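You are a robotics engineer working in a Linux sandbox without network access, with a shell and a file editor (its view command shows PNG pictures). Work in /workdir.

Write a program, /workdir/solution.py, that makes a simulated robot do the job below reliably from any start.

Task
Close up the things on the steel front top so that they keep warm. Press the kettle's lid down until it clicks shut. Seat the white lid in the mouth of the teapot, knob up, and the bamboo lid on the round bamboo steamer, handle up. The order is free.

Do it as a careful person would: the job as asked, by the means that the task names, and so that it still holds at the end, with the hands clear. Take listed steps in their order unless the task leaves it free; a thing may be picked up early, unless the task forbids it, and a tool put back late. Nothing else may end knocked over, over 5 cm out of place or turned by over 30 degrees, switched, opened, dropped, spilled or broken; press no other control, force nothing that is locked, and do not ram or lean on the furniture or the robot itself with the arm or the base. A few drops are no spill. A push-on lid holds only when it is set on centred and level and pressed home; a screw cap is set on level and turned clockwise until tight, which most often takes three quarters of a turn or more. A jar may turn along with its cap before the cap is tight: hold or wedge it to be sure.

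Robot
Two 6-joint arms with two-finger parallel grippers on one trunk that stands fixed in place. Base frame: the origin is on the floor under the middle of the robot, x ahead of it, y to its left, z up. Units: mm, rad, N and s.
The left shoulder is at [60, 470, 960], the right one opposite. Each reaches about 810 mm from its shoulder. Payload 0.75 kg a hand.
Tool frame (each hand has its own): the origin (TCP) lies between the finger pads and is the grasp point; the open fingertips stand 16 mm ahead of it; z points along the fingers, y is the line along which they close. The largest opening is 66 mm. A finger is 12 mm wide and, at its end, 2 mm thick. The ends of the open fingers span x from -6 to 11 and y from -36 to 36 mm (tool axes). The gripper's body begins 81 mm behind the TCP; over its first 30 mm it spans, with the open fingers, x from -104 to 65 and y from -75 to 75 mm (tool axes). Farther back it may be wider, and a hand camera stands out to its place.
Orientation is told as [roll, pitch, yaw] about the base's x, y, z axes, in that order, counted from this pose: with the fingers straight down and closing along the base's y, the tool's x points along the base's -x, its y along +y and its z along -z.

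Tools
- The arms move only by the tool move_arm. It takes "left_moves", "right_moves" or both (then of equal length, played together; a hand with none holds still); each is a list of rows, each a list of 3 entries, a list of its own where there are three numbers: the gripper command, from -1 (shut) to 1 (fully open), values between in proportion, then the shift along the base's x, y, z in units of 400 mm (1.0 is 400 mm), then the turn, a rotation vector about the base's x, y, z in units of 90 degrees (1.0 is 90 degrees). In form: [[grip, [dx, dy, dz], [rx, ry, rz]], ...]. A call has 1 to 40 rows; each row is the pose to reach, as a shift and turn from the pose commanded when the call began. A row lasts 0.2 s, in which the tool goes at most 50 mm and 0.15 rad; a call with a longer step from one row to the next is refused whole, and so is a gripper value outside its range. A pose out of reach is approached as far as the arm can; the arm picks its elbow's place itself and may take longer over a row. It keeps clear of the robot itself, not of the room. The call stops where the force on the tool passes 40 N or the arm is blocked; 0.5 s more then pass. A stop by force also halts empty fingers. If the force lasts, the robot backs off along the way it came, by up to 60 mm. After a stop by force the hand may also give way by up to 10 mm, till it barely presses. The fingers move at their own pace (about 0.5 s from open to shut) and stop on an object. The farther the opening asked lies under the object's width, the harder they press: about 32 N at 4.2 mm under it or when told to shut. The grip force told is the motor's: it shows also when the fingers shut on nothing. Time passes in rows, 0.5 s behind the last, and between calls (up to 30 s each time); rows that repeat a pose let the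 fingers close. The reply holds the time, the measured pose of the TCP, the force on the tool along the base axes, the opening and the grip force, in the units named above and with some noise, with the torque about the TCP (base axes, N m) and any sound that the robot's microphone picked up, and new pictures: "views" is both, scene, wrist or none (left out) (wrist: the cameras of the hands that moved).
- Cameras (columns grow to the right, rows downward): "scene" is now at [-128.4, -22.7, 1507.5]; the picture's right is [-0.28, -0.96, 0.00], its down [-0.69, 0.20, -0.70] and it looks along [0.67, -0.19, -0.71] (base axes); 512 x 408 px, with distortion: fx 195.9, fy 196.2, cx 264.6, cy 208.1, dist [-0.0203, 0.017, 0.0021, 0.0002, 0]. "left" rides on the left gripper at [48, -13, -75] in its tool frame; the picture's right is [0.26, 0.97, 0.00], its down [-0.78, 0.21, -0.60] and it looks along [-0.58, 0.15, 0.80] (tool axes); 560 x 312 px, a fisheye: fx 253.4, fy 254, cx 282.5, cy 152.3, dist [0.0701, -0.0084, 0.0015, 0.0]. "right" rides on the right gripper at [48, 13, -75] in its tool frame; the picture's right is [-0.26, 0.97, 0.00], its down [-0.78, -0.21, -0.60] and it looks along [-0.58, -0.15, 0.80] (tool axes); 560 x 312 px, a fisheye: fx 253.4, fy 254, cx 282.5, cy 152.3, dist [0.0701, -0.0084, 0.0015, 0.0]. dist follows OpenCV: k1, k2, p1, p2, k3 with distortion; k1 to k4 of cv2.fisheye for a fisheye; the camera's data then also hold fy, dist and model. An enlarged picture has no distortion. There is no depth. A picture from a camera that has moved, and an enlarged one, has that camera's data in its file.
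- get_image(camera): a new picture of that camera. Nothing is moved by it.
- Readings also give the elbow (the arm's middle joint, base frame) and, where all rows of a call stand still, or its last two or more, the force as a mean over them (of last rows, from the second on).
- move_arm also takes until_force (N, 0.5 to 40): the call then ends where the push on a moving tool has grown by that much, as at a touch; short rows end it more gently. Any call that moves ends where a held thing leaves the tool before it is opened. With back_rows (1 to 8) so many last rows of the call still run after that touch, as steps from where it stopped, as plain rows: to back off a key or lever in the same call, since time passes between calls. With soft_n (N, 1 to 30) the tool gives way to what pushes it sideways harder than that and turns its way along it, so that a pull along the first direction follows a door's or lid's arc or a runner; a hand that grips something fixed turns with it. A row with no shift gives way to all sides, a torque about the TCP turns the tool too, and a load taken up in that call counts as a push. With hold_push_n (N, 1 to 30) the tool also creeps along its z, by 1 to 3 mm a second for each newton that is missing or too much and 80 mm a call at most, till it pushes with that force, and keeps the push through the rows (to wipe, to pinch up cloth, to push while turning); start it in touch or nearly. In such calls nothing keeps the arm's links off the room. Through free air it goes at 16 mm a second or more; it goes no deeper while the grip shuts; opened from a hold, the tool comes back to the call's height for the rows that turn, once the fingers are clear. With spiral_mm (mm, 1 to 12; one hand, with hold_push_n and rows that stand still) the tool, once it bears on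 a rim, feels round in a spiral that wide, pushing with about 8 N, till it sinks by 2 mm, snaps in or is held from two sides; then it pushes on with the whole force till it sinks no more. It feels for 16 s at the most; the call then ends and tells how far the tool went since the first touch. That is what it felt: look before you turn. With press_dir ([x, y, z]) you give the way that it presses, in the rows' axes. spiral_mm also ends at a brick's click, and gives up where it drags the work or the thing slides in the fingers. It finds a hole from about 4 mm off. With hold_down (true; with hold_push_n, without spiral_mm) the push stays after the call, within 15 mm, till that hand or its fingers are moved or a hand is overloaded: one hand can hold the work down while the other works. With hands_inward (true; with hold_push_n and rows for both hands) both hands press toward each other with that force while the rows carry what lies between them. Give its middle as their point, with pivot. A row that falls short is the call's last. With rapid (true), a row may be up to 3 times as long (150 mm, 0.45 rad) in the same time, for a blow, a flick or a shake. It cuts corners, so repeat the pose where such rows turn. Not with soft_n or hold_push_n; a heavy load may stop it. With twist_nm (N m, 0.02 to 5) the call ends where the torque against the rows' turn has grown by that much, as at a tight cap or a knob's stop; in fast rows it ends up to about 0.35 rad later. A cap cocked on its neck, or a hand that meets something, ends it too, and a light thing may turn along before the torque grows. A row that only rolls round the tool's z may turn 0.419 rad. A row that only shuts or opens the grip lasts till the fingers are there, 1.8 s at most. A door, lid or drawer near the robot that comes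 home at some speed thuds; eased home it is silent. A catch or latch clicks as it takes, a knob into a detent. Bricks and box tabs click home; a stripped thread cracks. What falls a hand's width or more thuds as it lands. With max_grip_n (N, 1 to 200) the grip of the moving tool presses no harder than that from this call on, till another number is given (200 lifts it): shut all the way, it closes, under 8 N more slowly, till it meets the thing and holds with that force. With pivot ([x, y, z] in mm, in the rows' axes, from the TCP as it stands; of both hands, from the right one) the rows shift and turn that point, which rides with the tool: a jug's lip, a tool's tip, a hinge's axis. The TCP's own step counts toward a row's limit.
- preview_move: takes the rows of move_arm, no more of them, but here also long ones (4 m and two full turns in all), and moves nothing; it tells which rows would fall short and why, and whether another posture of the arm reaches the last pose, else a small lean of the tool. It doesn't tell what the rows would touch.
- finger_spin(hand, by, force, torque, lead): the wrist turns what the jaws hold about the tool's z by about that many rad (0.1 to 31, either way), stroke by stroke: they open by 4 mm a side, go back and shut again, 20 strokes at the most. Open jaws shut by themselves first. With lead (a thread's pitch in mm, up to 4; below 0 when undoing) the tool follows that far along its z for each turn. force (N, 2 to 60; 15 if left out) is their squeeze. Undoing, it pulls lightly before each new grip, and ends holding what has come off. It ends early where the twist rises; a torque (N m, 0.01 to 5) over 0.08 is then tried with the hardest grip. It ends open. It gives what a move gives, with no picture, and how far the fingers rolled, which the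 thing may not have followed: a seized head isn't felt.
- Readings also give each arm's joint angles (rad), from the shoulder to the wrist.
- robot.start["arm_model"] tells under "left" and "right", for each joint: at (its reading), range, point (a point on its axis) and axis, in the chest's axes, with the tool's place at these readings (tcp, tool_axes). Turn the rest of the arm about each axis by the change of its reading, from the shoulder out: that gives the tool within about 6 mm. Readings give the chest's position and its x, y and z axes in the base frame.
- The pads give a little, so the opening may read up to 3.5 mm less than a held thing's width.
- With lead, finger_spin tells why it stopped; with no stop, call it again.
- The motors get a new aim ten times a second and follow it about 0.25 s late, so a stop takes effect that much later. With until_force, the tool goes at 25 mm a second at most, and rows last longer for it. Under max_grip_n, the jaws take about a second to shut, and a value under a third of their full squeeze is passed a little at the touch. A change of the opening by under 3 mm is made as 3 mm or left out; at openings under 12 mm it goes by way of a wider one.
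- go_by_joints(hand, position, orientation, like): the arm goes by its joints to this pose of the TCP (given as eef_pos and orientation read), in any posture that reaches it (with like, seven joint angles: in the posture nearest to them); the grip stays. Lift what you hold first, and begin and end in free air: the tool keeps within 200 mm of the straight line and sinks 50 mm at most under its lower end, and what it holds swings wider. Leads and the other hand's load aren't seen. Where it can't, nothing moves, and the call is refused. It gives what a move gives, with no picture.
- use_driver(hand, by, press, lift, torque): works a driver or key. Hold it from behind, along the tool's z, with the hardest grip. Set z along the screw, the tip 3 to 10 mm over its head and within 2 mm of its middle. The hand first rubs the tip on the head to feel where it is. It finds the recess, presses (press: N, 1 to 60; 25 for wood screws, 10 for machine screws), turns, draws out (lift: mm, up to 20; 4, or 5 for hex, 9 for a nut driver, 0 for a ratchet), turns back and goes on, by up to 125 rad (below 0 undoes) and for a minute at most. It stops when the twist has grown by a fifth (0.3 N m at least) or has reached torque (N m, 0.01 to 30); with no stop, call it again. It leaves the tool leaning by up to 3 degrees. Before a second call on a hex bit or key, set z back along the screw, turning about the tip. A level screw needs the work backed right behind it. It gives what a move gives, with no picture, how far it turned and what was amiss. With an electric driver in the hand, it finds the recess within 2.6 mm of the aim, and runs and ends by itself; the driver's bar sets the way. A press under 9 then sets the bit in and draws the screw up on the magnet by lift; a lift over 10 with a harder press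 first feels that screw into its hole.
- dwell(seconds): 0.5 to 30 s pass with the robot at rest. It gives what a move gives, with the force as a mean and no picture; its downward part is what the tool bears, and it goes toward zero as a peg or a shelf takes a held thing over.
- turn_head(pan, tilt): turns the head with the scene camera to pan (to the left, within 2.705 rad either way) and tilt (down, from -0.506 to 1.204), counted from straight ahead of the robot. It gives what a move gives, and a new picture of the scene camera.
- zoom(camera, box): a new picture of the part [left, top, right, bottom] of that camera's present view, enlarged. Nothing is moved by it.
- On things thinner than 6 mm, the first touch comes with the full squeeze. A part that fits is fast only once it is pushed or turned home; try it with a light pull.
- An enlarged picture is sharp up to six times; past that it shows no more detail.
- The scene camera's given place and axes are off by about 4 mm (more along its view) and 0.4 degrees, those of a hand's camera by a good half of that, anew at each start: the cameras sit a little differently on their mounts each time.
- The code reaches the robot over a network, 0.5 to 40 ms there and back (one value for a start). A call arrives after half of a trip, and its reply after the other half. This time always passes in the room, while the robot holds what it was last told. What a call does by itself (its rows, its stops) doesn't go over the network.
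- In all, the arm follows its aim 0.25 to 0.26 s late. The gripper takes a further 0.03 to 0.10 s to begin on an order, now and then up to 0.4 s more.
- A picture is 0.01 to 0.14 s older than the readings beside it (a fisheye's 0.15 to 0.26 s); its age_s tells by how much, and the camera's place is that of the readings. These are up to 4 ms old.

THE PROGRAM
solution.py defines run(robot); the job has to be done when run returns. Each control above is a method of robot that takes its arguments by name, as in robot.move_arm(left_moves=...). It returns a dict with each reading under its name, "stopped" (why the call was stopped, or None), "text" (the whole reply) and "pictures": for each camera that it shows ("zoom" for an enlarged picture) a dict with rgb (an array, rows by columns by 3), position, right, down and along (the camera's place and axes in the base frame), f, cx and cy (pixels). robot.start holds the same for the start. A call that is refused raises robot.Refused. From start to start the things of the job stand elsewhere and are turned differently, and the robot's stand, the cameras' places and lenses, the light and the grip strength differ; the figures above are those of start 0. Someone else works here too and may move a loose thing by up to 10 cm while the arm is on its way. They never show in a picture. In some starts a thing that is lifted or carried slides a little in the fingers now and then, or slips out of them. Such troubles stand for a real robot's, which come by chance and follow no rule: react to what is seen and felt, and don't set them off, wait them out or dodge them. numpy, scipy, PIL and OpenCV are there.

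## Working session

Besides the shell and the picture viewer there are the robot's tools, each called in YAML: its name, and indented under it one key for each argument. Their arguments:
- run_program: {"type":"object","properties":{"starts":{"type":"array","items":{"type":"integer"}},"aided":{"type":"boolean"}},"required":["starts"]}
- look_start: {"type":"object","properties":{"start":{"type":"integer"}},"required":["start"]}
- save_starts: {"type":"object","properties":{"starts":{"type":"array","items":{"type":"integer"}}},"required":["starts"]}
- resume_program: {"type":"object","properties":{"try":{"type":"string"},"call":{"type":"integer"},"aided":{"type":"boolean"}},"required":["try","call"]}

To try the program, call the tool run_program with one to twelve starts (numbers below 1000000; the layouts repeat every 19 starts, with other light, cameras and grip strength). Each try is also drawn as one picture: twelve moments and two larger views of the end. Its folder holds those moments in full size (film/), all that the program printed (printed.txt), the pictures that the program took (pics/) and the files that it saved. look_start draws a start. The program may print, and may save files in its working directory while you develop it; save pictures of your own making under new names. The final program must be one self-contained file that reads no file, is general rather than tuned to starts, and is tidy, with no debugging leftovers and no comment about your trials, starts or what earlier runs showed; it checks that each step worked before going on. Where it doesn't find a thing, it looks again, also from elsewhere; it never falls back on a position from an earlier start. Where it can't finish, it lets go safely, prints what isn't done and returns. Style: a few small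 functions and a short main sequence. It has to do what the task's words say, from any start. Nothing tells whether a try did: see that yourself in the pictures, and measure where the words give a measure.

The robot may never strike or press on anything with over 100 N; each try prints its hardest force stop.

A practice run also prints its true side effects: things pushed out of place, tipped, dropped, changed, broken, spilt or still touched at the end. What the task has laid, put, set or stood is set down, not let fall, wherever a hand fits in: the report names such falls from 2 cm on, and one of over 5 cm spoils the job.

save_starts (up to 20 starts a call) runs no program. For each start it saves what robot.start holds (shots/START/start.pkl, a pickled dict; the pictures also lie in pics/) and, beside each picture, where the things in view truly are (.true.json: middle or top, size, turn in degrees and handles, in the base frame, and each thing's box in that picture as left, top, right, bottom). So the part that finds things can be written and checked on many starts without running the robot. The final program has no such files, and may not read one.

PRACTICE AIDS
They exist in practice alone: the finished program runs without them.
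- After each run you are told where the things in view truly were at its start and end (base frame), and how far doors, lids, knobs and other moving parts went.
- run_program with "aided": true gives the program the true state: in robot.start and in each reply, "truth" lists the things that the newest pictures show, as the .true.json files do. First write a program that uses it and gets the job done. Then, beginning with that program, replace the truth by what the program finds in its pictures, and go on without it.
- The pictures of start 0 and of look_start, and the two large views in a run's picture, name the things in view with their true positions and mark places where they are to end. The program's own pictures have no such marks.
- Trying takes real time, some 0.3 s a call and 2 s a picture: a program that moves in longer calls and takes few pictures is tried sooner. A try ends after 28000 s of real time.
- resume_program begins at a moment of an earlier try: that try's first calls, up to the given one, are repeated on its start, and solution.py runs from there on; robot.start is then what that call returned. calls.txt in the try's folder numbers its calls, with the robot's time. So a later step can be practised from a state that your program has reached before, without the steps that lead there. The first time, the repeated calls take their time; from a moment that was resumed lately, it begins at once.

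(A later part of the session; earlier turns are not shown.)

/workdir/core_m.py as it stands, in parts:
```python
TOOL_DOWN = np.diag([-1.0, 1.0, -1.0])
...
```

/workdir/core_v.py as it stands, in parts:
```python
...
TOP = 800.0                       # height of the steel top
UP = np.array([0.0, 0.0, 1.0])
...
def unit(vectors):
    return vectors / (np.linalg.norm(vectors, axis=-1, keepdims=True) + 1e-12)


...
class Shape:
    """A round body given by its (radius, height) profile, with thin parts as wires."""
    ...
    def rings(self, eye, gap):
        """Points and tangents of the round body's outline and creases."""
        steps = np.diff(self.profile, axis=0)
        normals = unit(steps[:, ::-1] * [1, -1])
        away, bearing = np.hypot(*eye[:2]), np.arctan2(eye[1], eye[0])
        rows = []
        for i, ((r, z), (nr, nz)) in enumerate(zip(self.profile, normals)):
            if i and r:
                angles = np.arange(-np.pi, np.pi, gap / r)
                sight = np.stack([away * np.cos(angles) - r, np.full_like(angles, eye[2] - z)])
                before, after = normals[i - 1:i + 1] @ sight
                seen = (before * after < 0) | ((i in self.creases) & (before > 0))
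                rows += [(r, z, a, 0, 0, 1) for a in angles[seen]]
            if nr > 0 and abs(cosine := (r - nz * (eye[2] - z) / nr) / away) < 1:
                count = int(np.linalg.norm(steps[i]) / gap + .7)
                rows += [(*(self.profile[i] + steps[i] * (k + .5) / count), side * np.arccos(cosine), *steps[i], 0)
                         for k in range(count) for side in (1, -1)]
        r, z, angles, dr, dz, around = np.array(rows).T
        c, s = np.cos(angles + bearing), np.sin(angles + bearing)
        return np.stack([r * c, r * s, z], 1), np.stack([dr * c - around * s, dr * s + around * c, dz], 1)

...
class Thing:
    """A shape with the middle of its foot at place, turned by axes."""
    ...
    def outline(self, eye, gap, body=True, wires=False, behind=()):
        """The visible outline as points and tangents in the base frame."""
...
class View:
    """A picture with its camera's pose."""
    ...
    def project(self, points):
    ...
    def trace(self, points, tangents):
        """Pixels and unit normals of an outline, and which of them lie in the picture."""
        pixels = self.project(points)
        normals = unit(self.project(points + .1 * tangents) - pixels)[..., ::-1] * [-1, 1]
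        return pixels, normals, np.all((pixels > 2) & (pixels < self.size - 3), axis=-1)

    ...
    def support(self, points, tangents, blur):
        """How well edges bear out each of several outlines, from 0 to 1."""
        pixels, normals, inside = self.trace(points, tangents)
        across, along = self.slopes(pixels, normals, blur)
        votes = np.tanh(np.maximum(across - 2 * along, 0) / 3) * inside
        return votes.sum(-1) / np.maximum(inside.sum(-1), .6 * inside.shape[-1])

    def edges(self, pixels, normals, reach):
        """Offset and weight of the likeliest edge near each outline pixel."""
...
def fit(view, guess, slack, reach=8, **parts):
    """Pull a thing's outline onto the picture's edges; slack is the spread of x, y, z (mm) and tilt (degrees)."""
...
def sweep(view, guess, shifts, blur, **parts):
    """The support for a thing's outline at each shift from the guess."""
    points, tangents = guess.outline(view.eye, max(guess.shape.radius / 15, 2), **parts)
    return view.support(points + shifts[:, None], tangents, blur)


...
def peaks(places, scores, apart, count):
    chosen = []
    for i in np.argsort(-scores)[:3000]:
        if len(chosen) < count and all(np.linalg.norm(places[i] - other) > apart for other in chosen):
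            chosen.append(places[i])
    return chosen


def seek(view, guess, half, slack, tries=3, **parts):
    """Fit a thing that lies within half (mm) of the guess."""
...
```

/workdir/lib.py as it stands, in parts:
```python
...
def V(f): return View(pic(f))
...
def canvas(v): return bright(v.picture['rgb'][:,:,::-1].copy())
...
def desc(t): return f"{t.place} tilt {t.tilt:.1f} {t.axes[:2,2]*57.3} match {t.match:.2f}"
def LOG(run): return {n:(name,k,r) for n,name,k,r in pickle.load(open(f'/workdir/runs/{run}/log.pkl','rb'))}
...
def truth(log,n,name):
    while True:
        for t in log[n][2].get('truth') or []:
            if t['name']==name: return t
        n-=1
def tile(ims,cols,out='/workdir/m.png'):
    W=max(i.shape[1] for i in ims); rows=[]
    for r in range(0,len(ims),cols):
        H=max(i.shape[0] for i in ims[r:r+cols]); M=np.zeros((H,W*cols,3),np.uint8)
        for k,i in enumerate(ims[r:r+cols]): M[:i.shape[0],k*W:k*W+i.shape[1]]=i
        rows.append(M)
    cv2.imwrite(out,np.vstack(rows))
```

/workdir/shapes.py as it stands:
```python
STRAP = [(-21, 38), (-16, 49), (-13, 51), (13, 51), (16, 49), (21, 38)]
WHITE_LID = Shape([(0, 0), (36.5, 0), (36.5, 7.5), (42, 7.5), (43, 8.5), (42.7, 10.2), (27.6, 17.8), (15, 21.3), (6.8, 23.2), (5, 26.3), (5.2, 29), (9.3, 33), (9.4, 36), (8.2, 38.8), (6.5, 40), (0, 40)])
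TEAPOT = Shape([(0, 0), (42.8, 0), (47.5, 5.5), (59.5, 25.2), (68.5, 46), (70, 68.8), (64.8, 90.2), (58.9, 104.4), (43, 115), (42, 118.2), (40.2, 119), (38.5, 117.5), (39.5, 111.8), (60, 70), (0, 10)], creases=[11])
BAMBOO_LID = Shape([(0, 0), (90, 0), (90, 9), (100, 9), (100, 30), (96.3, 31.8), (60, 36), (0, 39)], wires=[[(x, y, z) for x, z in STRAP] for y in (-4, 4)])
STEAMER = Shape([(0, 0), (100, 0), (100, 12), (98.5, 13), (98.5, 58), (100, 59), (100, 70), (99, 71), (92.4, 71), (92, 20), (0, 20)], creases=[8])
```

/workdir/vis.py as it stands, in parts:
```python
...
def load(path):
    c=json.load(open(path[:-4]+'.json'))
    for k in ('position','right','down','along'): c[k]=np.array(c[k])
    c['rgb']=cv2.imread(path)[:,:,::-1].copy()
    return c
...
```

View /workdir/m.png

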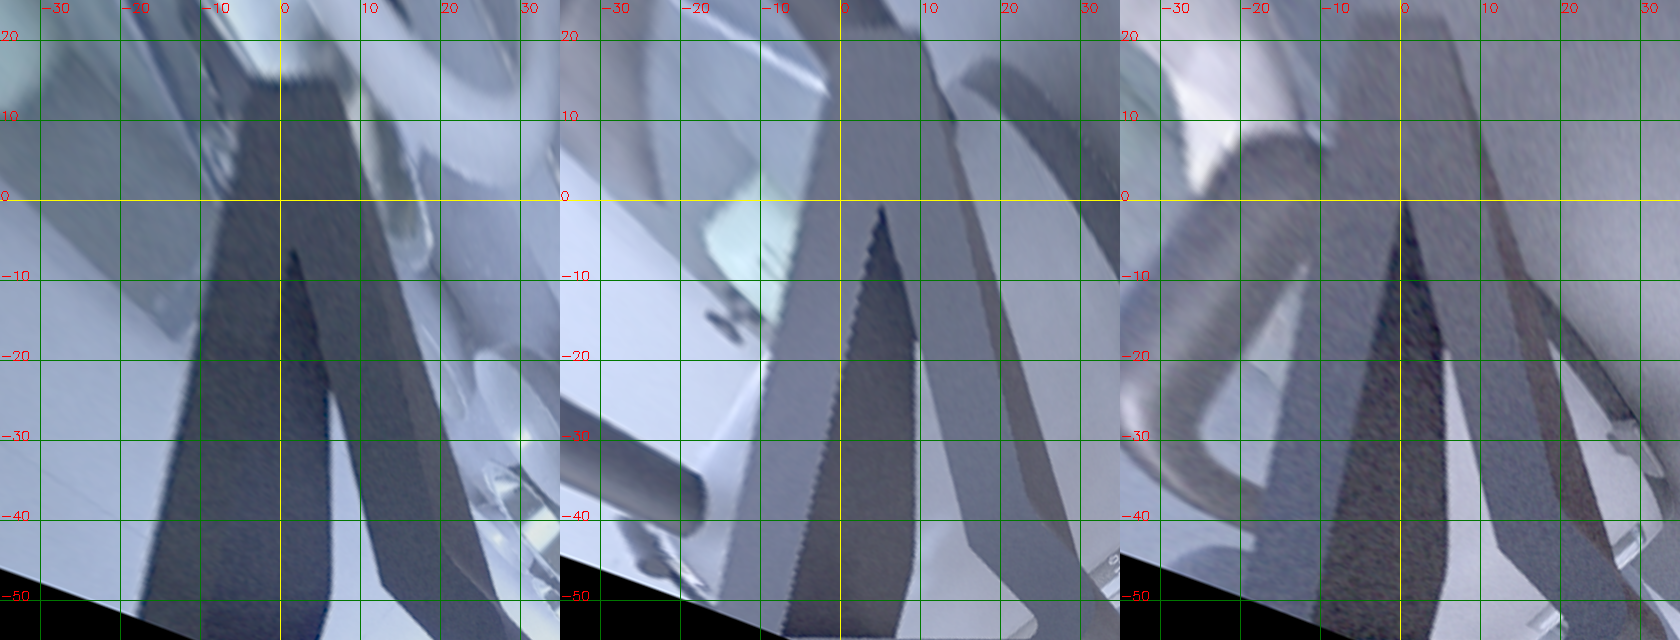

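```bash
cd /workdir && cat > f2.py <<'E'
from lib import *
from scipy.optimize import least_squares
data=[]
for s in range(19):
    st=pickle.load(open(f'shots/{s}/start.pkl','rb'))
    for side in ('left','right'):
        v=View(st['pictures'][side]); P=np.array(st[side+'_eef_pos']); R=Rotation.from_euler('xyz',st[side+'_orientation']).as_matrix()@TOOL_DOWN
        if s<3: print(side,(v.eye-P)@R,(R.T@v.axes).T.round(3).tolist())
        v.eye=(v.eye-P)@R; v.axes=R.T@v.axes
        data.append((s,side,v))
def wires(m):
    x1,x2,zt,x3,t0,x4,t1=m
    return [[(x1,k*33,-50),(x2,k*33,zt),(x3,k*(33+t0),zt),(x4,k*(33+t1),-20)] for k in (1,-1)]
m=np.array([-16,-3,16,8,1.5,17,10.])
ims=[]
for s,side,v in data[:12]:
    im=canvas(v)
    for w in wires(m):
        w=np.array(w)
        for a,b in zip(w,w[1:]):
            for p in v.project(np.linspace(a,b,15)): cv2.circle(im,(int(p[0]*16),int(p[1]*16)),12,(0,255,0),-1,cv2.LINE_AA,4)
    ims.append(im)
tile(ims,3)
E
python3 f2.py
```

```text
left [ 48.5 -12.9 -74. ] [[0.256, 0.967, 0.001], [-0.776, 0.206, -0.596], [-0.577, 0.152, 0.803]]
right [ 48.   12.7 -75.5] [[-0.256, 0.967, 0.001], [-0.776, -0.205, -0.597], [-0.577, -0.153, 0.802]]
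left [ 48.9 -11.9 -74.2] [[0.256, 0.967, 0.001], [-0.776, 0.206, -0.596], [-0.576, 0.152, 0.803]]
right [ 47.7  13.7 -75.5] [[-0.257, 0.966, 0.002], [-0.776, -0.205, -0.597], [-0.576, -0.155, 0.802]]
left [ 47.9 -13.4 -73.9] [[0.256, 0.967, 0.001], [-0.775, 0.206, -0.597], [-0.577, 0.152, 0.802]]
right [ 48.5  12.3 -75.2] [[-0.255, 0.967, -0.001], [-0.775, -0.205, -0.598], [-0.578, -0.152, 0.801]]
```

View /workdir/m.png

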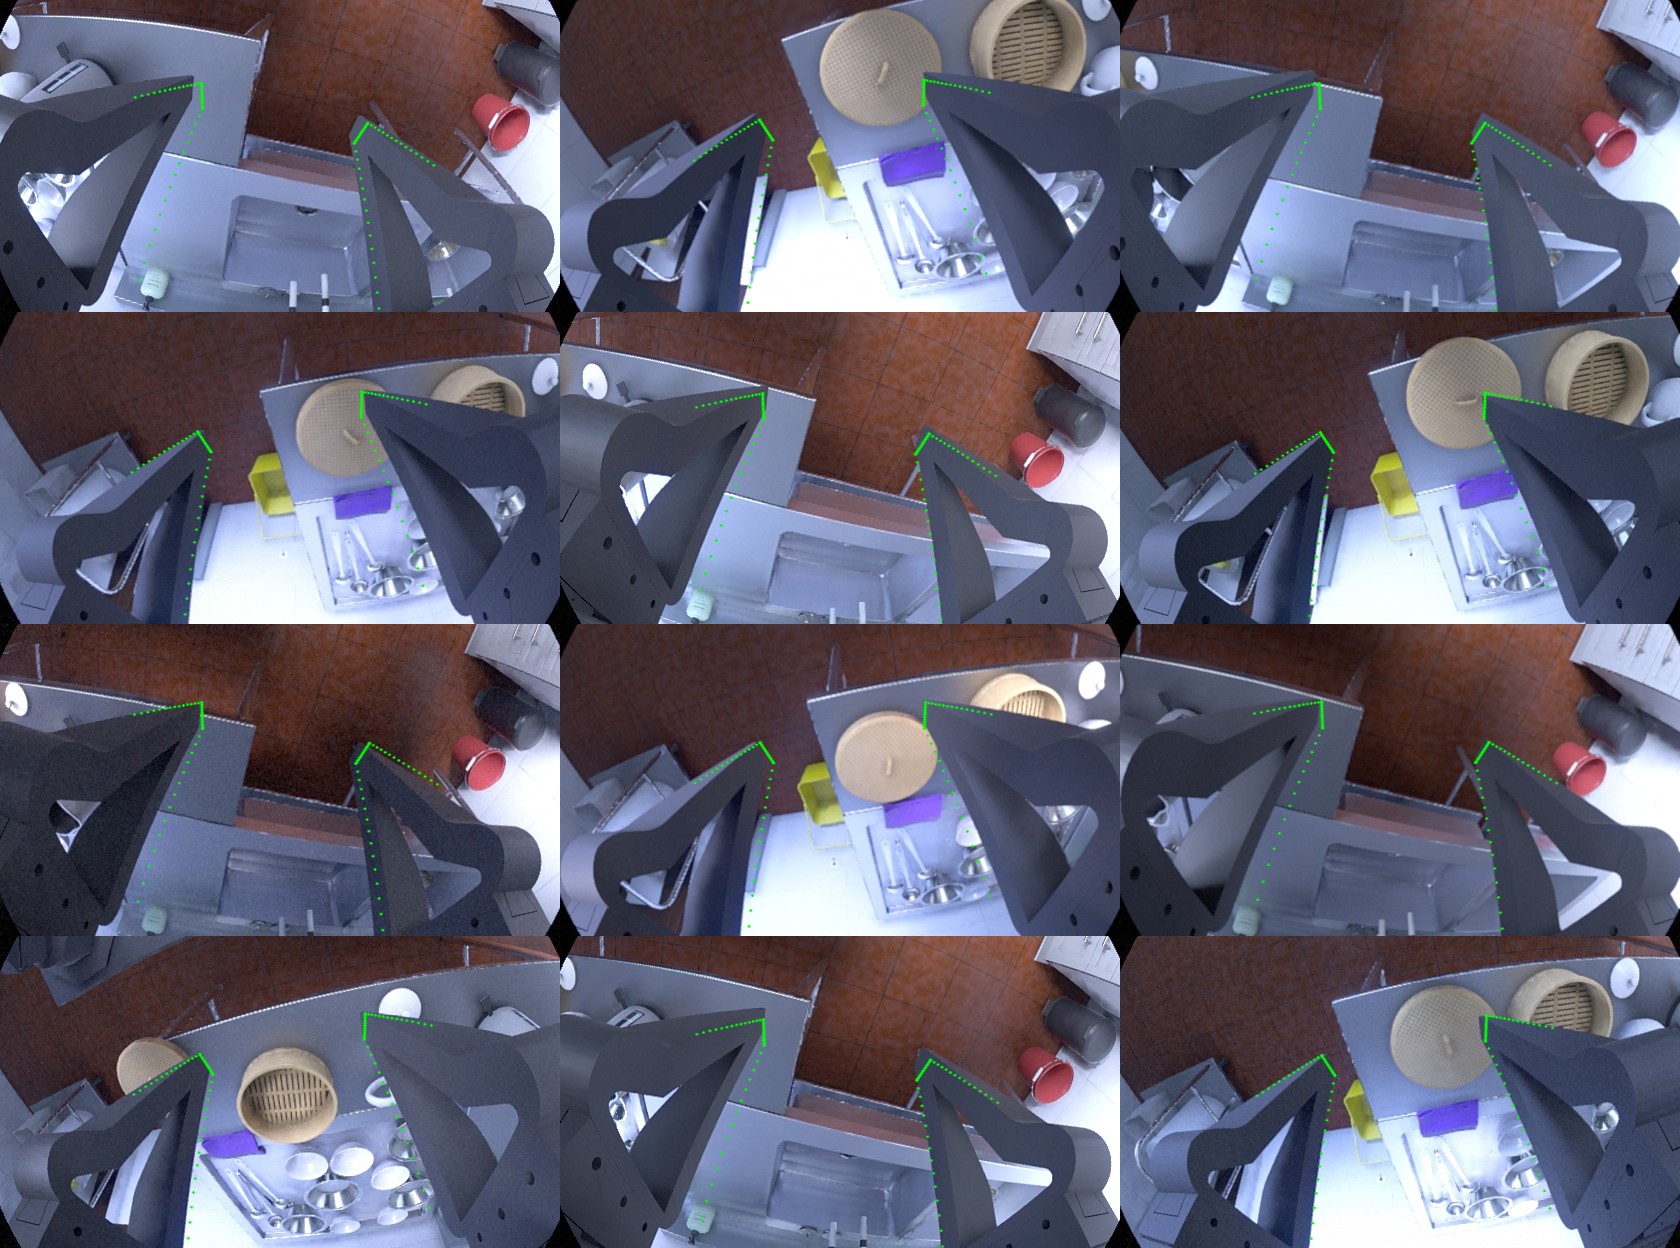

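```bash
cd /workdir && cat > f3.py <<'E'
from lib import *
from scipy.optimize import least_squares
data=[]
for s in range(19):
    st=pickle.load(open(f'shots/{s}/start.pkl','rb'))
    for side in ('left','right'):
        v=View(st['pictures'][side]); P=np.array(st[side+'_eef_pos']); R=Rotation.from_euler('xyz',st[side+'_orientation']).as_matrix()@TOOL_DOWN
        v.eye=np.array([48,-13 if side=='left' else 13,-75.]); v.axes=R.T@v.axes
        data.append((s,side,v))
def verts(m): return np.array([(m[0],m[1],-40),m[2:5],m[5:8],(m[8],m[9],-20)])
def pts(m):
    w=verts(m); P=[];T=[]
    for k in (1,-1):
        u=w*[1,k,1]
        for a,b,n in zip(u,u[1:],(24,10,18)): P.append(a+(b-a)*((np.arange(n)+.5)/n*.9+.05)[:,None]); T+= [unit(b-a)]*n
    return np.vstack(P),np.array(T)
m=np.array([-13,38, -2.5,33.5,16, 8,34,16, 17,43.])
D=np.zeros((38,3))
for it,reach in enumerate((None,None,6,4,3,2,2)):
    P,T=pts(m)
    if reach is None:
        g=np.arange(-7,7.1,.7); S=np.array([(x,y,z) for x in g for y in g for z in g[::2]])
        for i,(s,side,v) in enumerate(data):
            sc=v.support(P+S[:,None],T,2.0)-.0005*(S**2).sum(1); D[i]=S[np.argmax(sc)]
        reach=8
    obs=[]
    for (s,side,v),d in zip(data,D):
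        px,nr,ins=v.trace(P+d,T); off,w=v.edges(px,nr,reach); obs.append((px+nr*off[:,None],nr,w*ins))
    def res(x):
        P,T=pts(x[:10]); D=x[10:].reshape(-1,3)
        return np.concatenate([((v.project(P+d)-e)*nr).sum(1)*w for (s,side,v),d,(e,nr,w) in zip(data,D,obs)]+[D.ravel()/5,D.mean(0)*5,(x[:10]-m)/2])
    r=least_squares(res,np.r_[m,D.ravel()],loss='cauchy',f_scale=max(.5,reach/5),max_nfev=12); m=r.x[:10]; D=r.x[10:].reshape(-1,3)
    print(it,verts(m).round(1).tolist(),'sd',D.std(0),'mean',D[::2].mean(0),D[1::2].mean(0),'med res',np.median(abs(r.fun[:-130])).round(2))
print(D.reshape(-1,6))
ims=[]; P,T=pts(m)
for (s,side,v),d in list(zip(data,D))[:12]:
    im=canvas(v)
    for p in v.project(P+d): cv2.circle(im,(int(p[0]*16),int(p[1]*16)),12,(0,255,0),-1,cv2.LINE_AA,4)
    ims.append(im)
tile(ims,3)
E
time python3 f3.py
```

```text
0 [[-18.5, 38.4, -40.0], [-1.3, 33.7, 14.8], [9.7, 33.5, 14.2], [16.4, 48.3, -20.0]] sd [2.2 1.7 3.3] mean [-0.5 -0.8  3.7] [0.4 0.1 1.4] med res 0.18
1 [[-19.0, 37.8, -40.0], [-0.2, 32.7, 15.0], [10.5, 32.6, 14.9], [17.0, 48.7, -20.0]] sd [2.1 1.7 2.5] mean [-0.2 -1.1  0.5] [ 0.2  0.6 -0.5] med res 0.15
2 [[-19.0, 37.8, -40.0], [-0.2, 32.7, 15.1], [10.5, 32.6, 14.8], [17.0, 48.8, -20.0]] sd [2.1 1.7 2.5] mean [-0.2 -1.1  0.5] [ 0.2  0.7 -0.5] med res 0.15
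3 [[-19.0, 37.8, -40.0], [-0.0, 32.6, 14.9], [10.4, 32.7, 15.0], [17.0, 48.8, -20.0]] sd [2.1 1.7 2.5] mean [-0.2 -1.1  0.5] [ 0.2  0.7 -0.5] med res 0.14
4 [[-19.0, 37.8, -40.0], [-0.0, 32.6, 14.9], [10.4, 32.7, 14.9], [17.0, 48.9, -20.0]] sd [2.1 1.7 2.5] mean [-0.2 -1.1  0.5] [ 0.2  0.7 -0.5] med res 0.13
5 [[-18.9, 37.8, -40.0], [-0.0, 32.6, 14.9], [10.4, 32.7, 14.9], [17.0, 49.0, -20.0]] sd [2.1 1.7 2.5] mean [-0.2 -1.1  0.5] [ 0.2  0.7 -0.5] med res 0.13
6 [[-18.9, 37.8, -40.0], [-0.0, 32.6, 14.9], [10.4, 32.7, 14.9], [17.0, 49.0, -20.0]] sd [2.1 1.7 2.5] mean [-0.2 -1.1  0.5] [ 0.2  0.7 -0.5] med res 0.13
[[ 0.6 -4.6 -1.9  3.4  0.8 -3.5]
 [ 2.7 -4.3 -2.7 -0.7  1.5 -0.1]
 [ 0.2 -0.2  3.1 -2.4  0.6 -1.1]
 [-2.1 -2.1  1.6  1.6  0.6 -3.3]
 [ 1.7 -2.3 -2.1  0.4  0.3  0.4]
 [ 1.2 -1.3  2.4 -2.6  0.4  4.2]
 [-2.2 -1.5 -0.5  1.2 -0.3  0.3]
 [ 3.6  0.  -3.9  0.9 -0.4 -3.3]
 [ 1.3  0.7 -4.5 -1.5 -0.5  1.8]
 [ 1.3 -1.6  0.4  0.1  2.1 -3.6]
 [-2.4 -3.2  2.1 -0.4 -0.4  0.7]
 [-5.5 -0.5  4.2  1.3  1.6  0.1]
 [-2.6 -3.6  3.5 -0.6  1.1  0.1]
 [ 1.5 -1.7 -2.   0.1  0.2 -0.4]
 [ 0.9 -0.2  0.6  1.6  1.2  1.8]
 [-3.5 -0.1  3.3  2.5  2.8 -3.3]
 [ 2.3  1.8  0.2 -2.5  0.2  1.8]
 [-2.6  2.   2.6 -0.8 -0.2  1. ]
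 [-0.4  1.1  3.   2.2  0.9 -3.1]]
real	0m36.126s
user	0m44.501s
sys	0m1.665s
```

View /workdir/m.png

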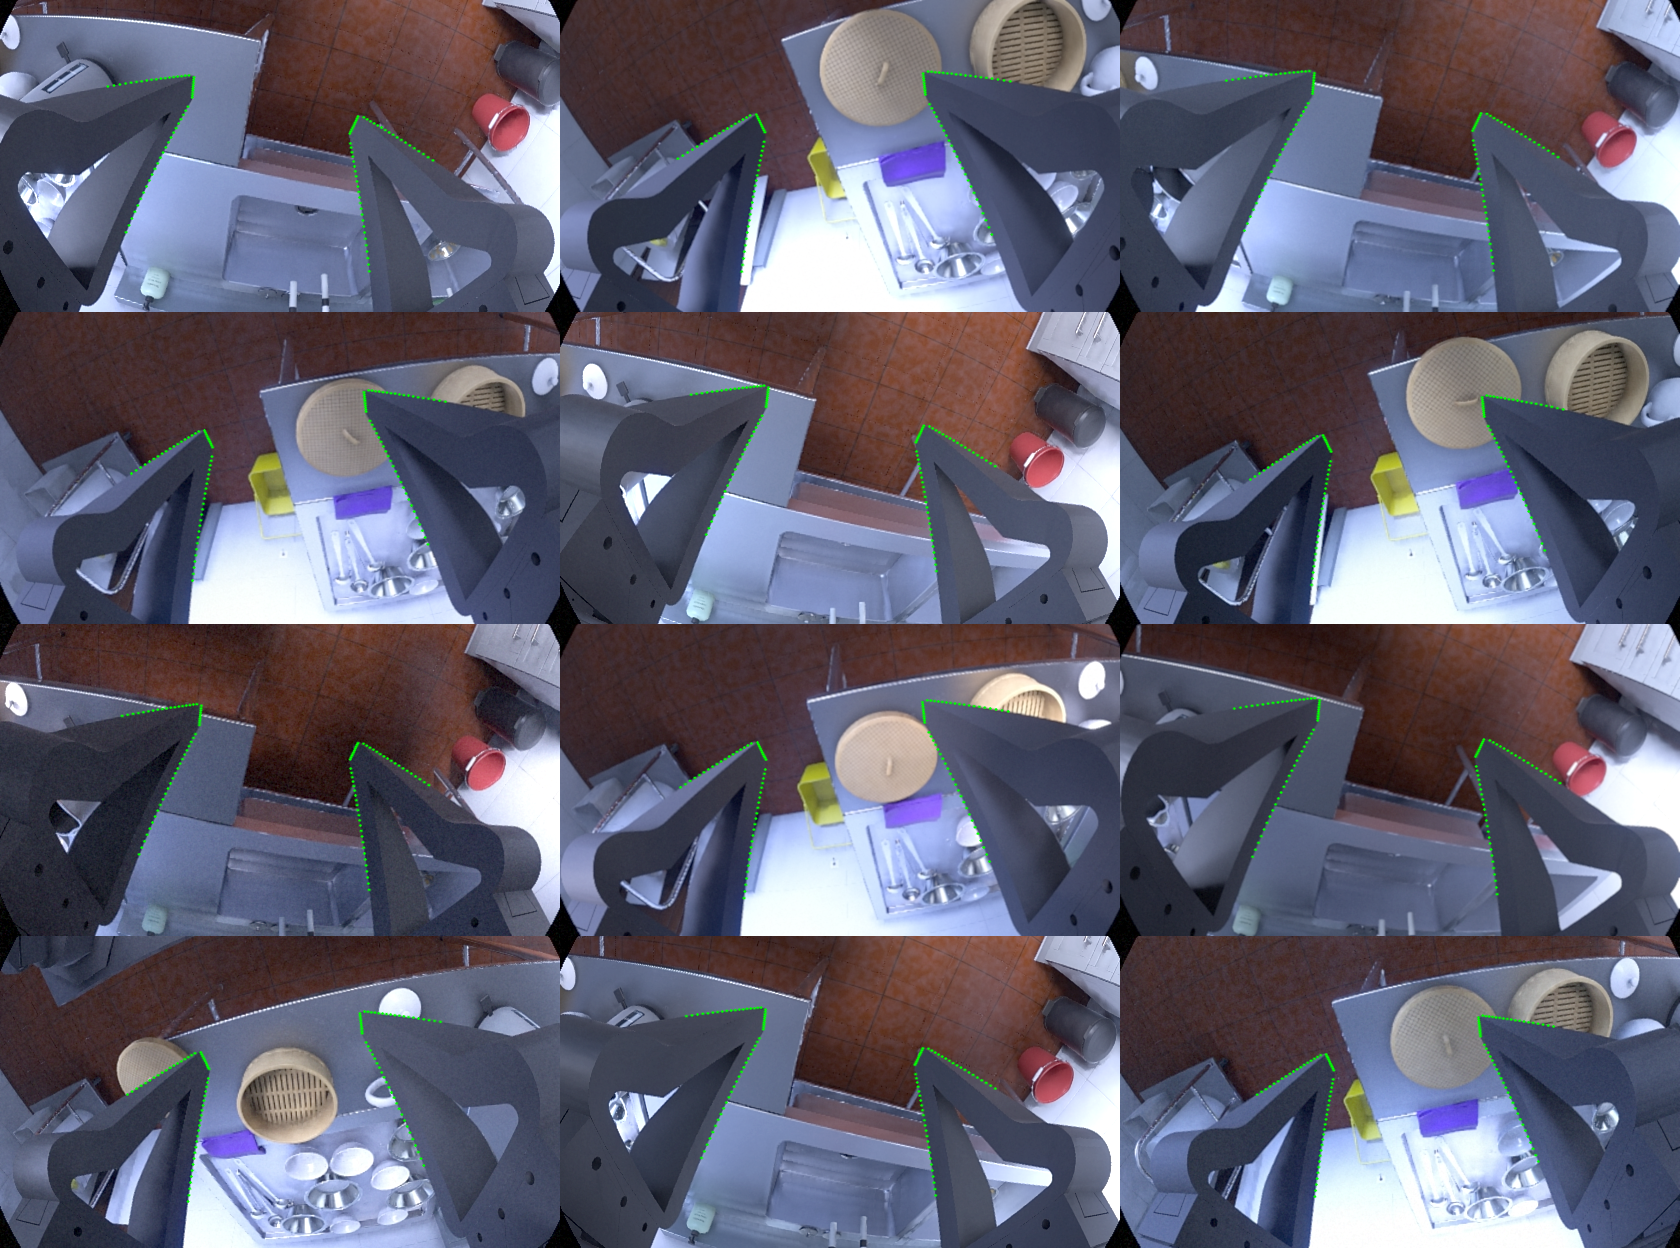

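```bash
cd /workdir && cat > f4.py <<'E'
from lib import *
run='009_start2'; log=LOG(run)
def foot(n,name):
    t=truth(log,n,name); return np.r_[t['centre'][:2],t['centre'][2]-{'teapot':59.5,'bamboo steamer':35.5,'steamer lid':25.5,'teapot lid':20}[name]]-[0,4*(name=='teapot'),0]
ims=[]
for n,items in ((20,[(TEAPOT,'teapot')]),(79,[(STEAMER,'bamboo steamer')]),(84,[(STEAMER,'bamboo steamer'),(BAMBOO_LID,'steamer lid')]),(96,[(STEAMER,'bamboo steamer'),(BAMBOO_LID,'steamer lid')])):
    v=V(f'runs/{run}/c{n:03d}.png'); im=cv2.resize(canvas(v),None,fx=1.5,fy=1.5,interpolation=cv2.INTER_CUBIC)
    for sh,name in items:
        best=None
        for dz in (-12,-8,-4,0,4,8,12):
            t=seek(v,Thing(sh,foot(n,name)+UP*dz),14,(10,10,10,3),tries=1); t=fit(v,t,(10,10,10,3))
            if best is None or t.match>best.match: best=t
        t=best; print(n,name,foot(n,name),desc(t))
        P,_=t.outline(v.eye,2.5)
        for p in (v.project(P)+.5)*1.5-.5: cv2.circle(im,(int(p[0]*16),int(p[1]*16)),12,(0,255,0) if 'lid' not in name else (255,255,0),-1,cv2.LINE_AA,4)
    ims.append(im[:740])
tile(ims,2)
E
time python3 f4.py
```

```text
20 teapot [540.   90.  799.5] [537.2  98.  803.3] tilt 2.3 [-2.3  0.1] match 0.68
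79 bamboo steamer [ 460.  -140.   800.5] [ 459.1 -145.6  803.2] tilt 1.2 [0.1 1.2] match 0.67
84 bamboo steamer [ 460.  -140.   800.5] [ 459.3 -144.9  805.1] tilt 1.2 [0.1 1.2] match 0.49
84 steamer lid [ 457.  -146.   896.5] [ 457.6 -149.4  901.1] tilt 3.1 [-1.7  2.5] match 0.69
96 bamboo steamer [ 460.  -140.   800.5] [ 459.7 -145.4  805.5] tilt 1.0 [0.6 0.8] match 0.33
96 steamer lid [ 461.  -139.   863.5] [ 459.1 -142.2  869.1] tilt 1.8 [-0.4  1.7] match 0.53
real	0m16.604s
user	0m16.496s
sys	0m0.308s
```

View /workdir/m.png

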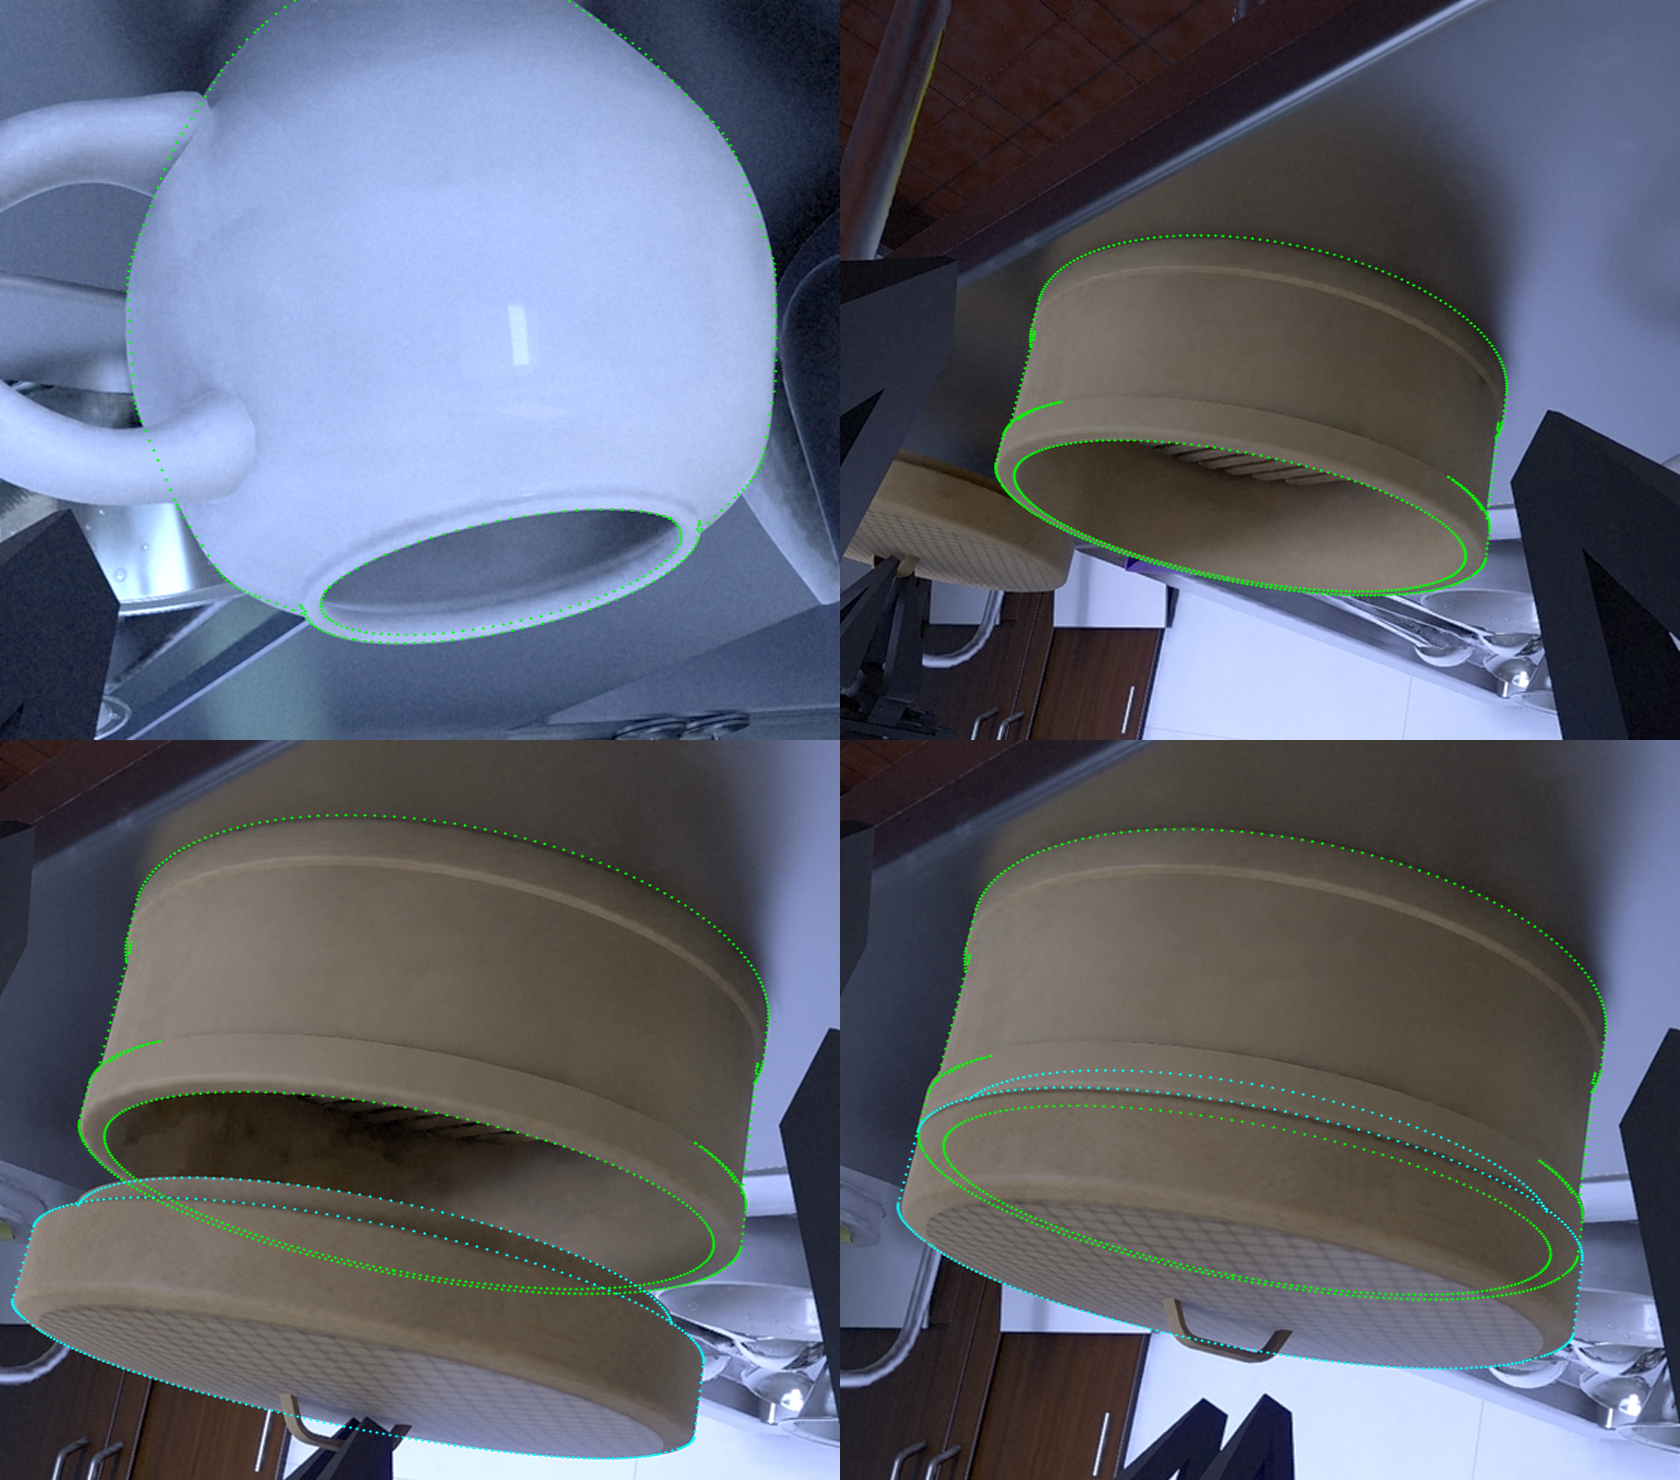

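```bash
cd /workdir && cat >> shapes.py <<'E'
FINGERS = Shape([(0, 0), (0, 0)], wires=[[(-18.9, 37.8 * k, -40), (0, 32.6 * k, 15), (10.4, 32.7 * k, 15), (17, 49 * k, -20)] for k in (1, -1)])
KETTLE = Shape([(0, 0), (78, 0), (78, 14), (76, 15), (76, 50), (73, 100), (67, 150), (60, 194), (60, 198), (56, 198), (56, 150), (0, 150)], creases=[3],
               wires=[[(0, -60, 190), (0, -94, 193), (0, -112, 186), (0, -122, 171), (0, -133, 74), (0, -122, 50), (0, -78, 28)],
                      [(0, -66, 169), (0, -90, 171), (0, -102, 164), (0, -111, 77), (0, -107, 66), (0, -76, 51)]])
E
cat > f5.py <<'E'
from lib import *
import time
for s in range(19):
    st=pickle.load(open(f'shots/{s}/start.pkl','rb')); out=f'{s:2d} '
    for side in ('left','right'):
        v=View(st['pictures'][side]); P=np.array(st[side+'_eef_pos']); R=Rotation.from_euler('xyz',st[side+'_orientation']).as_matrix()@TOOL_DOWN
        t0=time.time(); t=seek(v,Thing(FINGERS,P,R),7,(5,5,5,.05),body=False,wires=True)
        out+=f'{(t.place-P)@R+np.array([48,-13 if side=="left" else 13,-75.])-(v.eye-P)@R} {t.match:.2f} {time.time()-t0:.1f}s '
    T={t['name']:t for t in json.load(open(f'shots/{s}/pics/000_scene.true.json'))['things']}
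    v=View(st['pictures']['scene'])
    S=np.array([(x,y,0) for x in np.arange(260,700,5.) for y in np.arange(-620,520,5.)])
    for name,sh in (('teapot lid',WHITE_LID),('teapot',TEAPOT),('steamer lid',BAMBOO_LID),('bamboo steamer',STEAMER),('kettle lid',KETTLE)):
        if name not in T: out+=' | none'; continue
        c=np.r_[T[name]['centre'][:2],0]-[0,4*(name=='teapot'),0] if name!='kettle lid' else np.r_[T[name]['pivot'][:2],0]+[0,62,0]
        sc=np.zeros(len(S))
        for y0 in np.arange(-620,520,190):
            k=(S[:,1]>=y0)&(S[:,1]<y0+190); mid=np.array([480,y0+95,0])
            sc[k]=sweep(v,Thing(sh,mid+UP*TOP),S[k]-mid,.8,wires=sh is KETTLE)
        pk=peaks(S,sc,30,8); d=[np.linalg.norm(p-c) for p in pk]; r=int(np.argmin(d)); g=lambda p:sc[(S==p).all(1)][0]
        out+=f' | r{r} d{d[r]:3.0f} {g(pk[r]):.2f}/{g(pk[0 if r else 1]):.2f}'
    print(out,flush=True)
E
time python3 f5.py
```

```text
Traceback (most recent call last):
  File "/workdir/f5.py", line 7, in <module>
    t0=time.time(); t=seek(v,Thing(FINGERS,P,R),7,(5,5,5,.05),body=False,wires=True)
                      ~~~~^^^^^^^^^^^^^^^^^^^^^^^^^^^^^^^^^^^^^^^^^^^^^^^^^^^^^^^^^^
  File "<string>", line 202, in seek
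  File "<string>", line 180, in sweep
  File "<string>", line 84, in outline
  File "<string>", line 58, in rings
ValueError: not enough values to unpack (expected 6, got 0)

real	0m0.778s
user	0m0.871s
sys	0m0.085s
```

```bash
cd /workdir && sed -i 's/r, z, angles, dr, dz, around = np.array(rows).T/r, z, angles, dr, dz, around = np.reshape(rows, (-1, 6)).T/' core_v.py && time python3 f5.py
```

```text
 0 [ 0.6 -4.6 -1.9] 0.86 0.3s [ 3.4  0.8 -3.5] 0.85 0.3s  | r0 d 11 0.86/0.83 | r0 d 11 0.73/0.46 | r1 d 16 0.82/0.86 | r0 d 18 0.74/0.65 | r0 d 11 0.57/0.35
 1 [ 2.6 -4.4 -2.6] 0.85 0.1s [-0.7  1.5 -0. ] 0.83 0.1s  | r0 d  8 0.90/0.47 | r0 d  5 0.75/0.50 | r0 d 15 0.92/0.90 | r0 d  7 0.78/0.74 | r0 d  7 0.59/0.39
 2 [ 0.2 -0.2  3.1] 0.87 0.1s [-2.4  0.6 -1. ] 0.90 0.1s  | r0 d 10 0.87/0.81 | r0 d 10 0.68/0.44 | r0 d 13 0.86/0.76 | r0 d 15 0.63/0.58 | r0 d 10 0.47/0.28
 3 [-2.1 -2.1  1.5] 0.77 0.1s [ 1.5  0.6 -3.2] 0.79 0.1s  | r0 d  3 0.89/0.57 | r0 d  5 0.78/0.47 | r0 d  8 0.88/0.86 | r0 d  7 0.84/0.72 | r0 d  5 0.58/0.35
 4 [ 1.6 -2.3 -2.1] 0.82 0.2s [0.4 0.3 0.3] 0.83 0.3s  | r0 d  6 0.90/0.66 | r0 d  6 0.69/0.49 | r0 d  7 0.85/0.69 | r0 d  7 0.67/0.64 | r0 d 11 0.62/0.37
 5 [ 1.2 -1.3  2.4] 0.87 0.3s [-2.6  0.4  4.2] 0.81 0.3s  | r0 d  4 0.85/0.82 | r0 d  7 0.73/0.44 | r1 d  4 0.74/0.78 | r0 d  7 0.66/0.55 | r0 d  5 0.51/0.30
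 6 [-2.2 -1.5 -0.5] 0.84 0.2s [ 1.2 -0.2  0.3] 0.88 0.2s  | r0 d  3 0.91/0.53 | r0 d  5 0.76/0.53 | r0 d 10 0.91/0.82 | r0 d 10 0.76/0.60 | r0 d  5 0.60/0.38
 7 [ 3.6  0.  -3.9] 0.83 0.1s [ 0.9 -0.4 -3.4] 0.88 0.1s  | r0 d  9 0.90/0.81 | r0 d 16 0.68/0.49 | r0 d 10 0.91/0.81 | r0 d  7 0.76/0.70 | r0 d 11 0.58/0.37
 8 [ 1.3  0.7 -4.5] 0.91 0.1s [-1.5 -0.5  1.8] 0.88 0.1s  | r0 d  2 0.93/0.73 | r0 d  7 0.76/0.45 | r0 d  9 0.94/0.89 | r0 d  5 0.85/0.70 | r0 d  5 0.59/0.43
 9 [ 1.3 -1.6  0.4] 0.90 0.1s [ 0.1  2.1 -3.7] 0.82 0.1s  | r1 d  9 0.79/0.83 | r0 d  5 0.75/0.46 | r1 d  3 0.81/0.81 | r0 d  7 0.78/0.60 | r0 d  5 0.54/0.37
10 [-2.4 -3.1  2.1] 0.82 0.1s [-0.4 -0.4  0.8] 0.78 0.2s  | r0 d 11 0.88/0.40 | r0 d  7 0.73/0.47 | r0 d  7 0.94/0.83 | r0 d  5 0.78/0.64 | r0 d 11 0.57/0.38
11 [-5.5 -0.5  4.2] 0.86 0.1s [1.3 1.6 0.1] 0.88 0.1s  | r0 d  5 0.94/0.66 | r0 d  5 0.66/0.46 | r0 d  3 0.84/0.77 | r0 d 10 0.69/0.62 | r0 d  5 0.54/0.34
12 [-2.6 -3.6  3.5] 0.86 0.1s [-0.6  1.1  0.1] 0.81 0.1s  | r0 d  0 0.89/0.81 | r0 d  5 0.71/0.48 | r1 d  7 0.77/0.83 | r0 d 11 0.63/0.57 | r0 d  5 0.56/0.33
13 [ 1.5 -1.7 -2. ] 0.83 0.2s [ 0.   0.2 -0.3] 0.86 0.1s  | r0 d  5 0.94/0.83 | r0 d  5 0.77/0.48 | r1 d  3 0.92/0.92 | r0 d  8 0.77/0.71 | r0 d  5 0.56/0.41
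14 [ 0.9 -0.2  0.7] 0.87 0.1s [1.6 1.2 1.9] 0.86 0.1s  | r0 d  4 0.88/0.82 | r0 d  7 0.72/0.39 | r1 d  6 0.77/0.79 | r0 d  7 0.67/0.57 | r0 d  5 0.45/0.29
15 [-3.5 -0.1  3.4] 0.86 0.3s [ 2.5  2.8 -3.3] 0.88 0.3s  | r1 d  8 0.84/0.84 | r0 d  7 0.74/0.42 | r1 d 10 0.72/0.84 | r0 d  5 0.75/0.56 | r0 d 11 0.54/0.31
16 [2.3 1.8 0.1] 0.90 0.1s [-2.5  0.2  1.8] 0.88 0.1s  | r0 d 10 0.87/0.82 | r0 d 15 0.70/0.46 | r0 d 13 0.79/0.76 | r0 d  5 0.73/0.59 | r0 d 10 0.54/0.35
17 [-2.6  2.   2.6] 0.87 0.2s [-0.9 -0.2  1.2] 0.85 0.2s  | r0 d  5 0.88/0.69 | r0 d  5 0.70/0.47 | r0 d  6 0.93/0.88 | r0 d  5 0.80/0.74 | r0 d  5 0.49/0.32
18 [-0.4  1.1  3. ] 0.90 0.2s [ 2.1  0.9 -3.1] 0.85 0.2s  | r0 d  7 0.91/0.85 | r0 d  5 0.86/0.43 | r1 d  4 0.81/0.89 | r0 d 10 0.77/0.59 | r0 d  5 0.55/0.35
real	2m25.331s
user	2m19.964s
sys	0m10.328s
```

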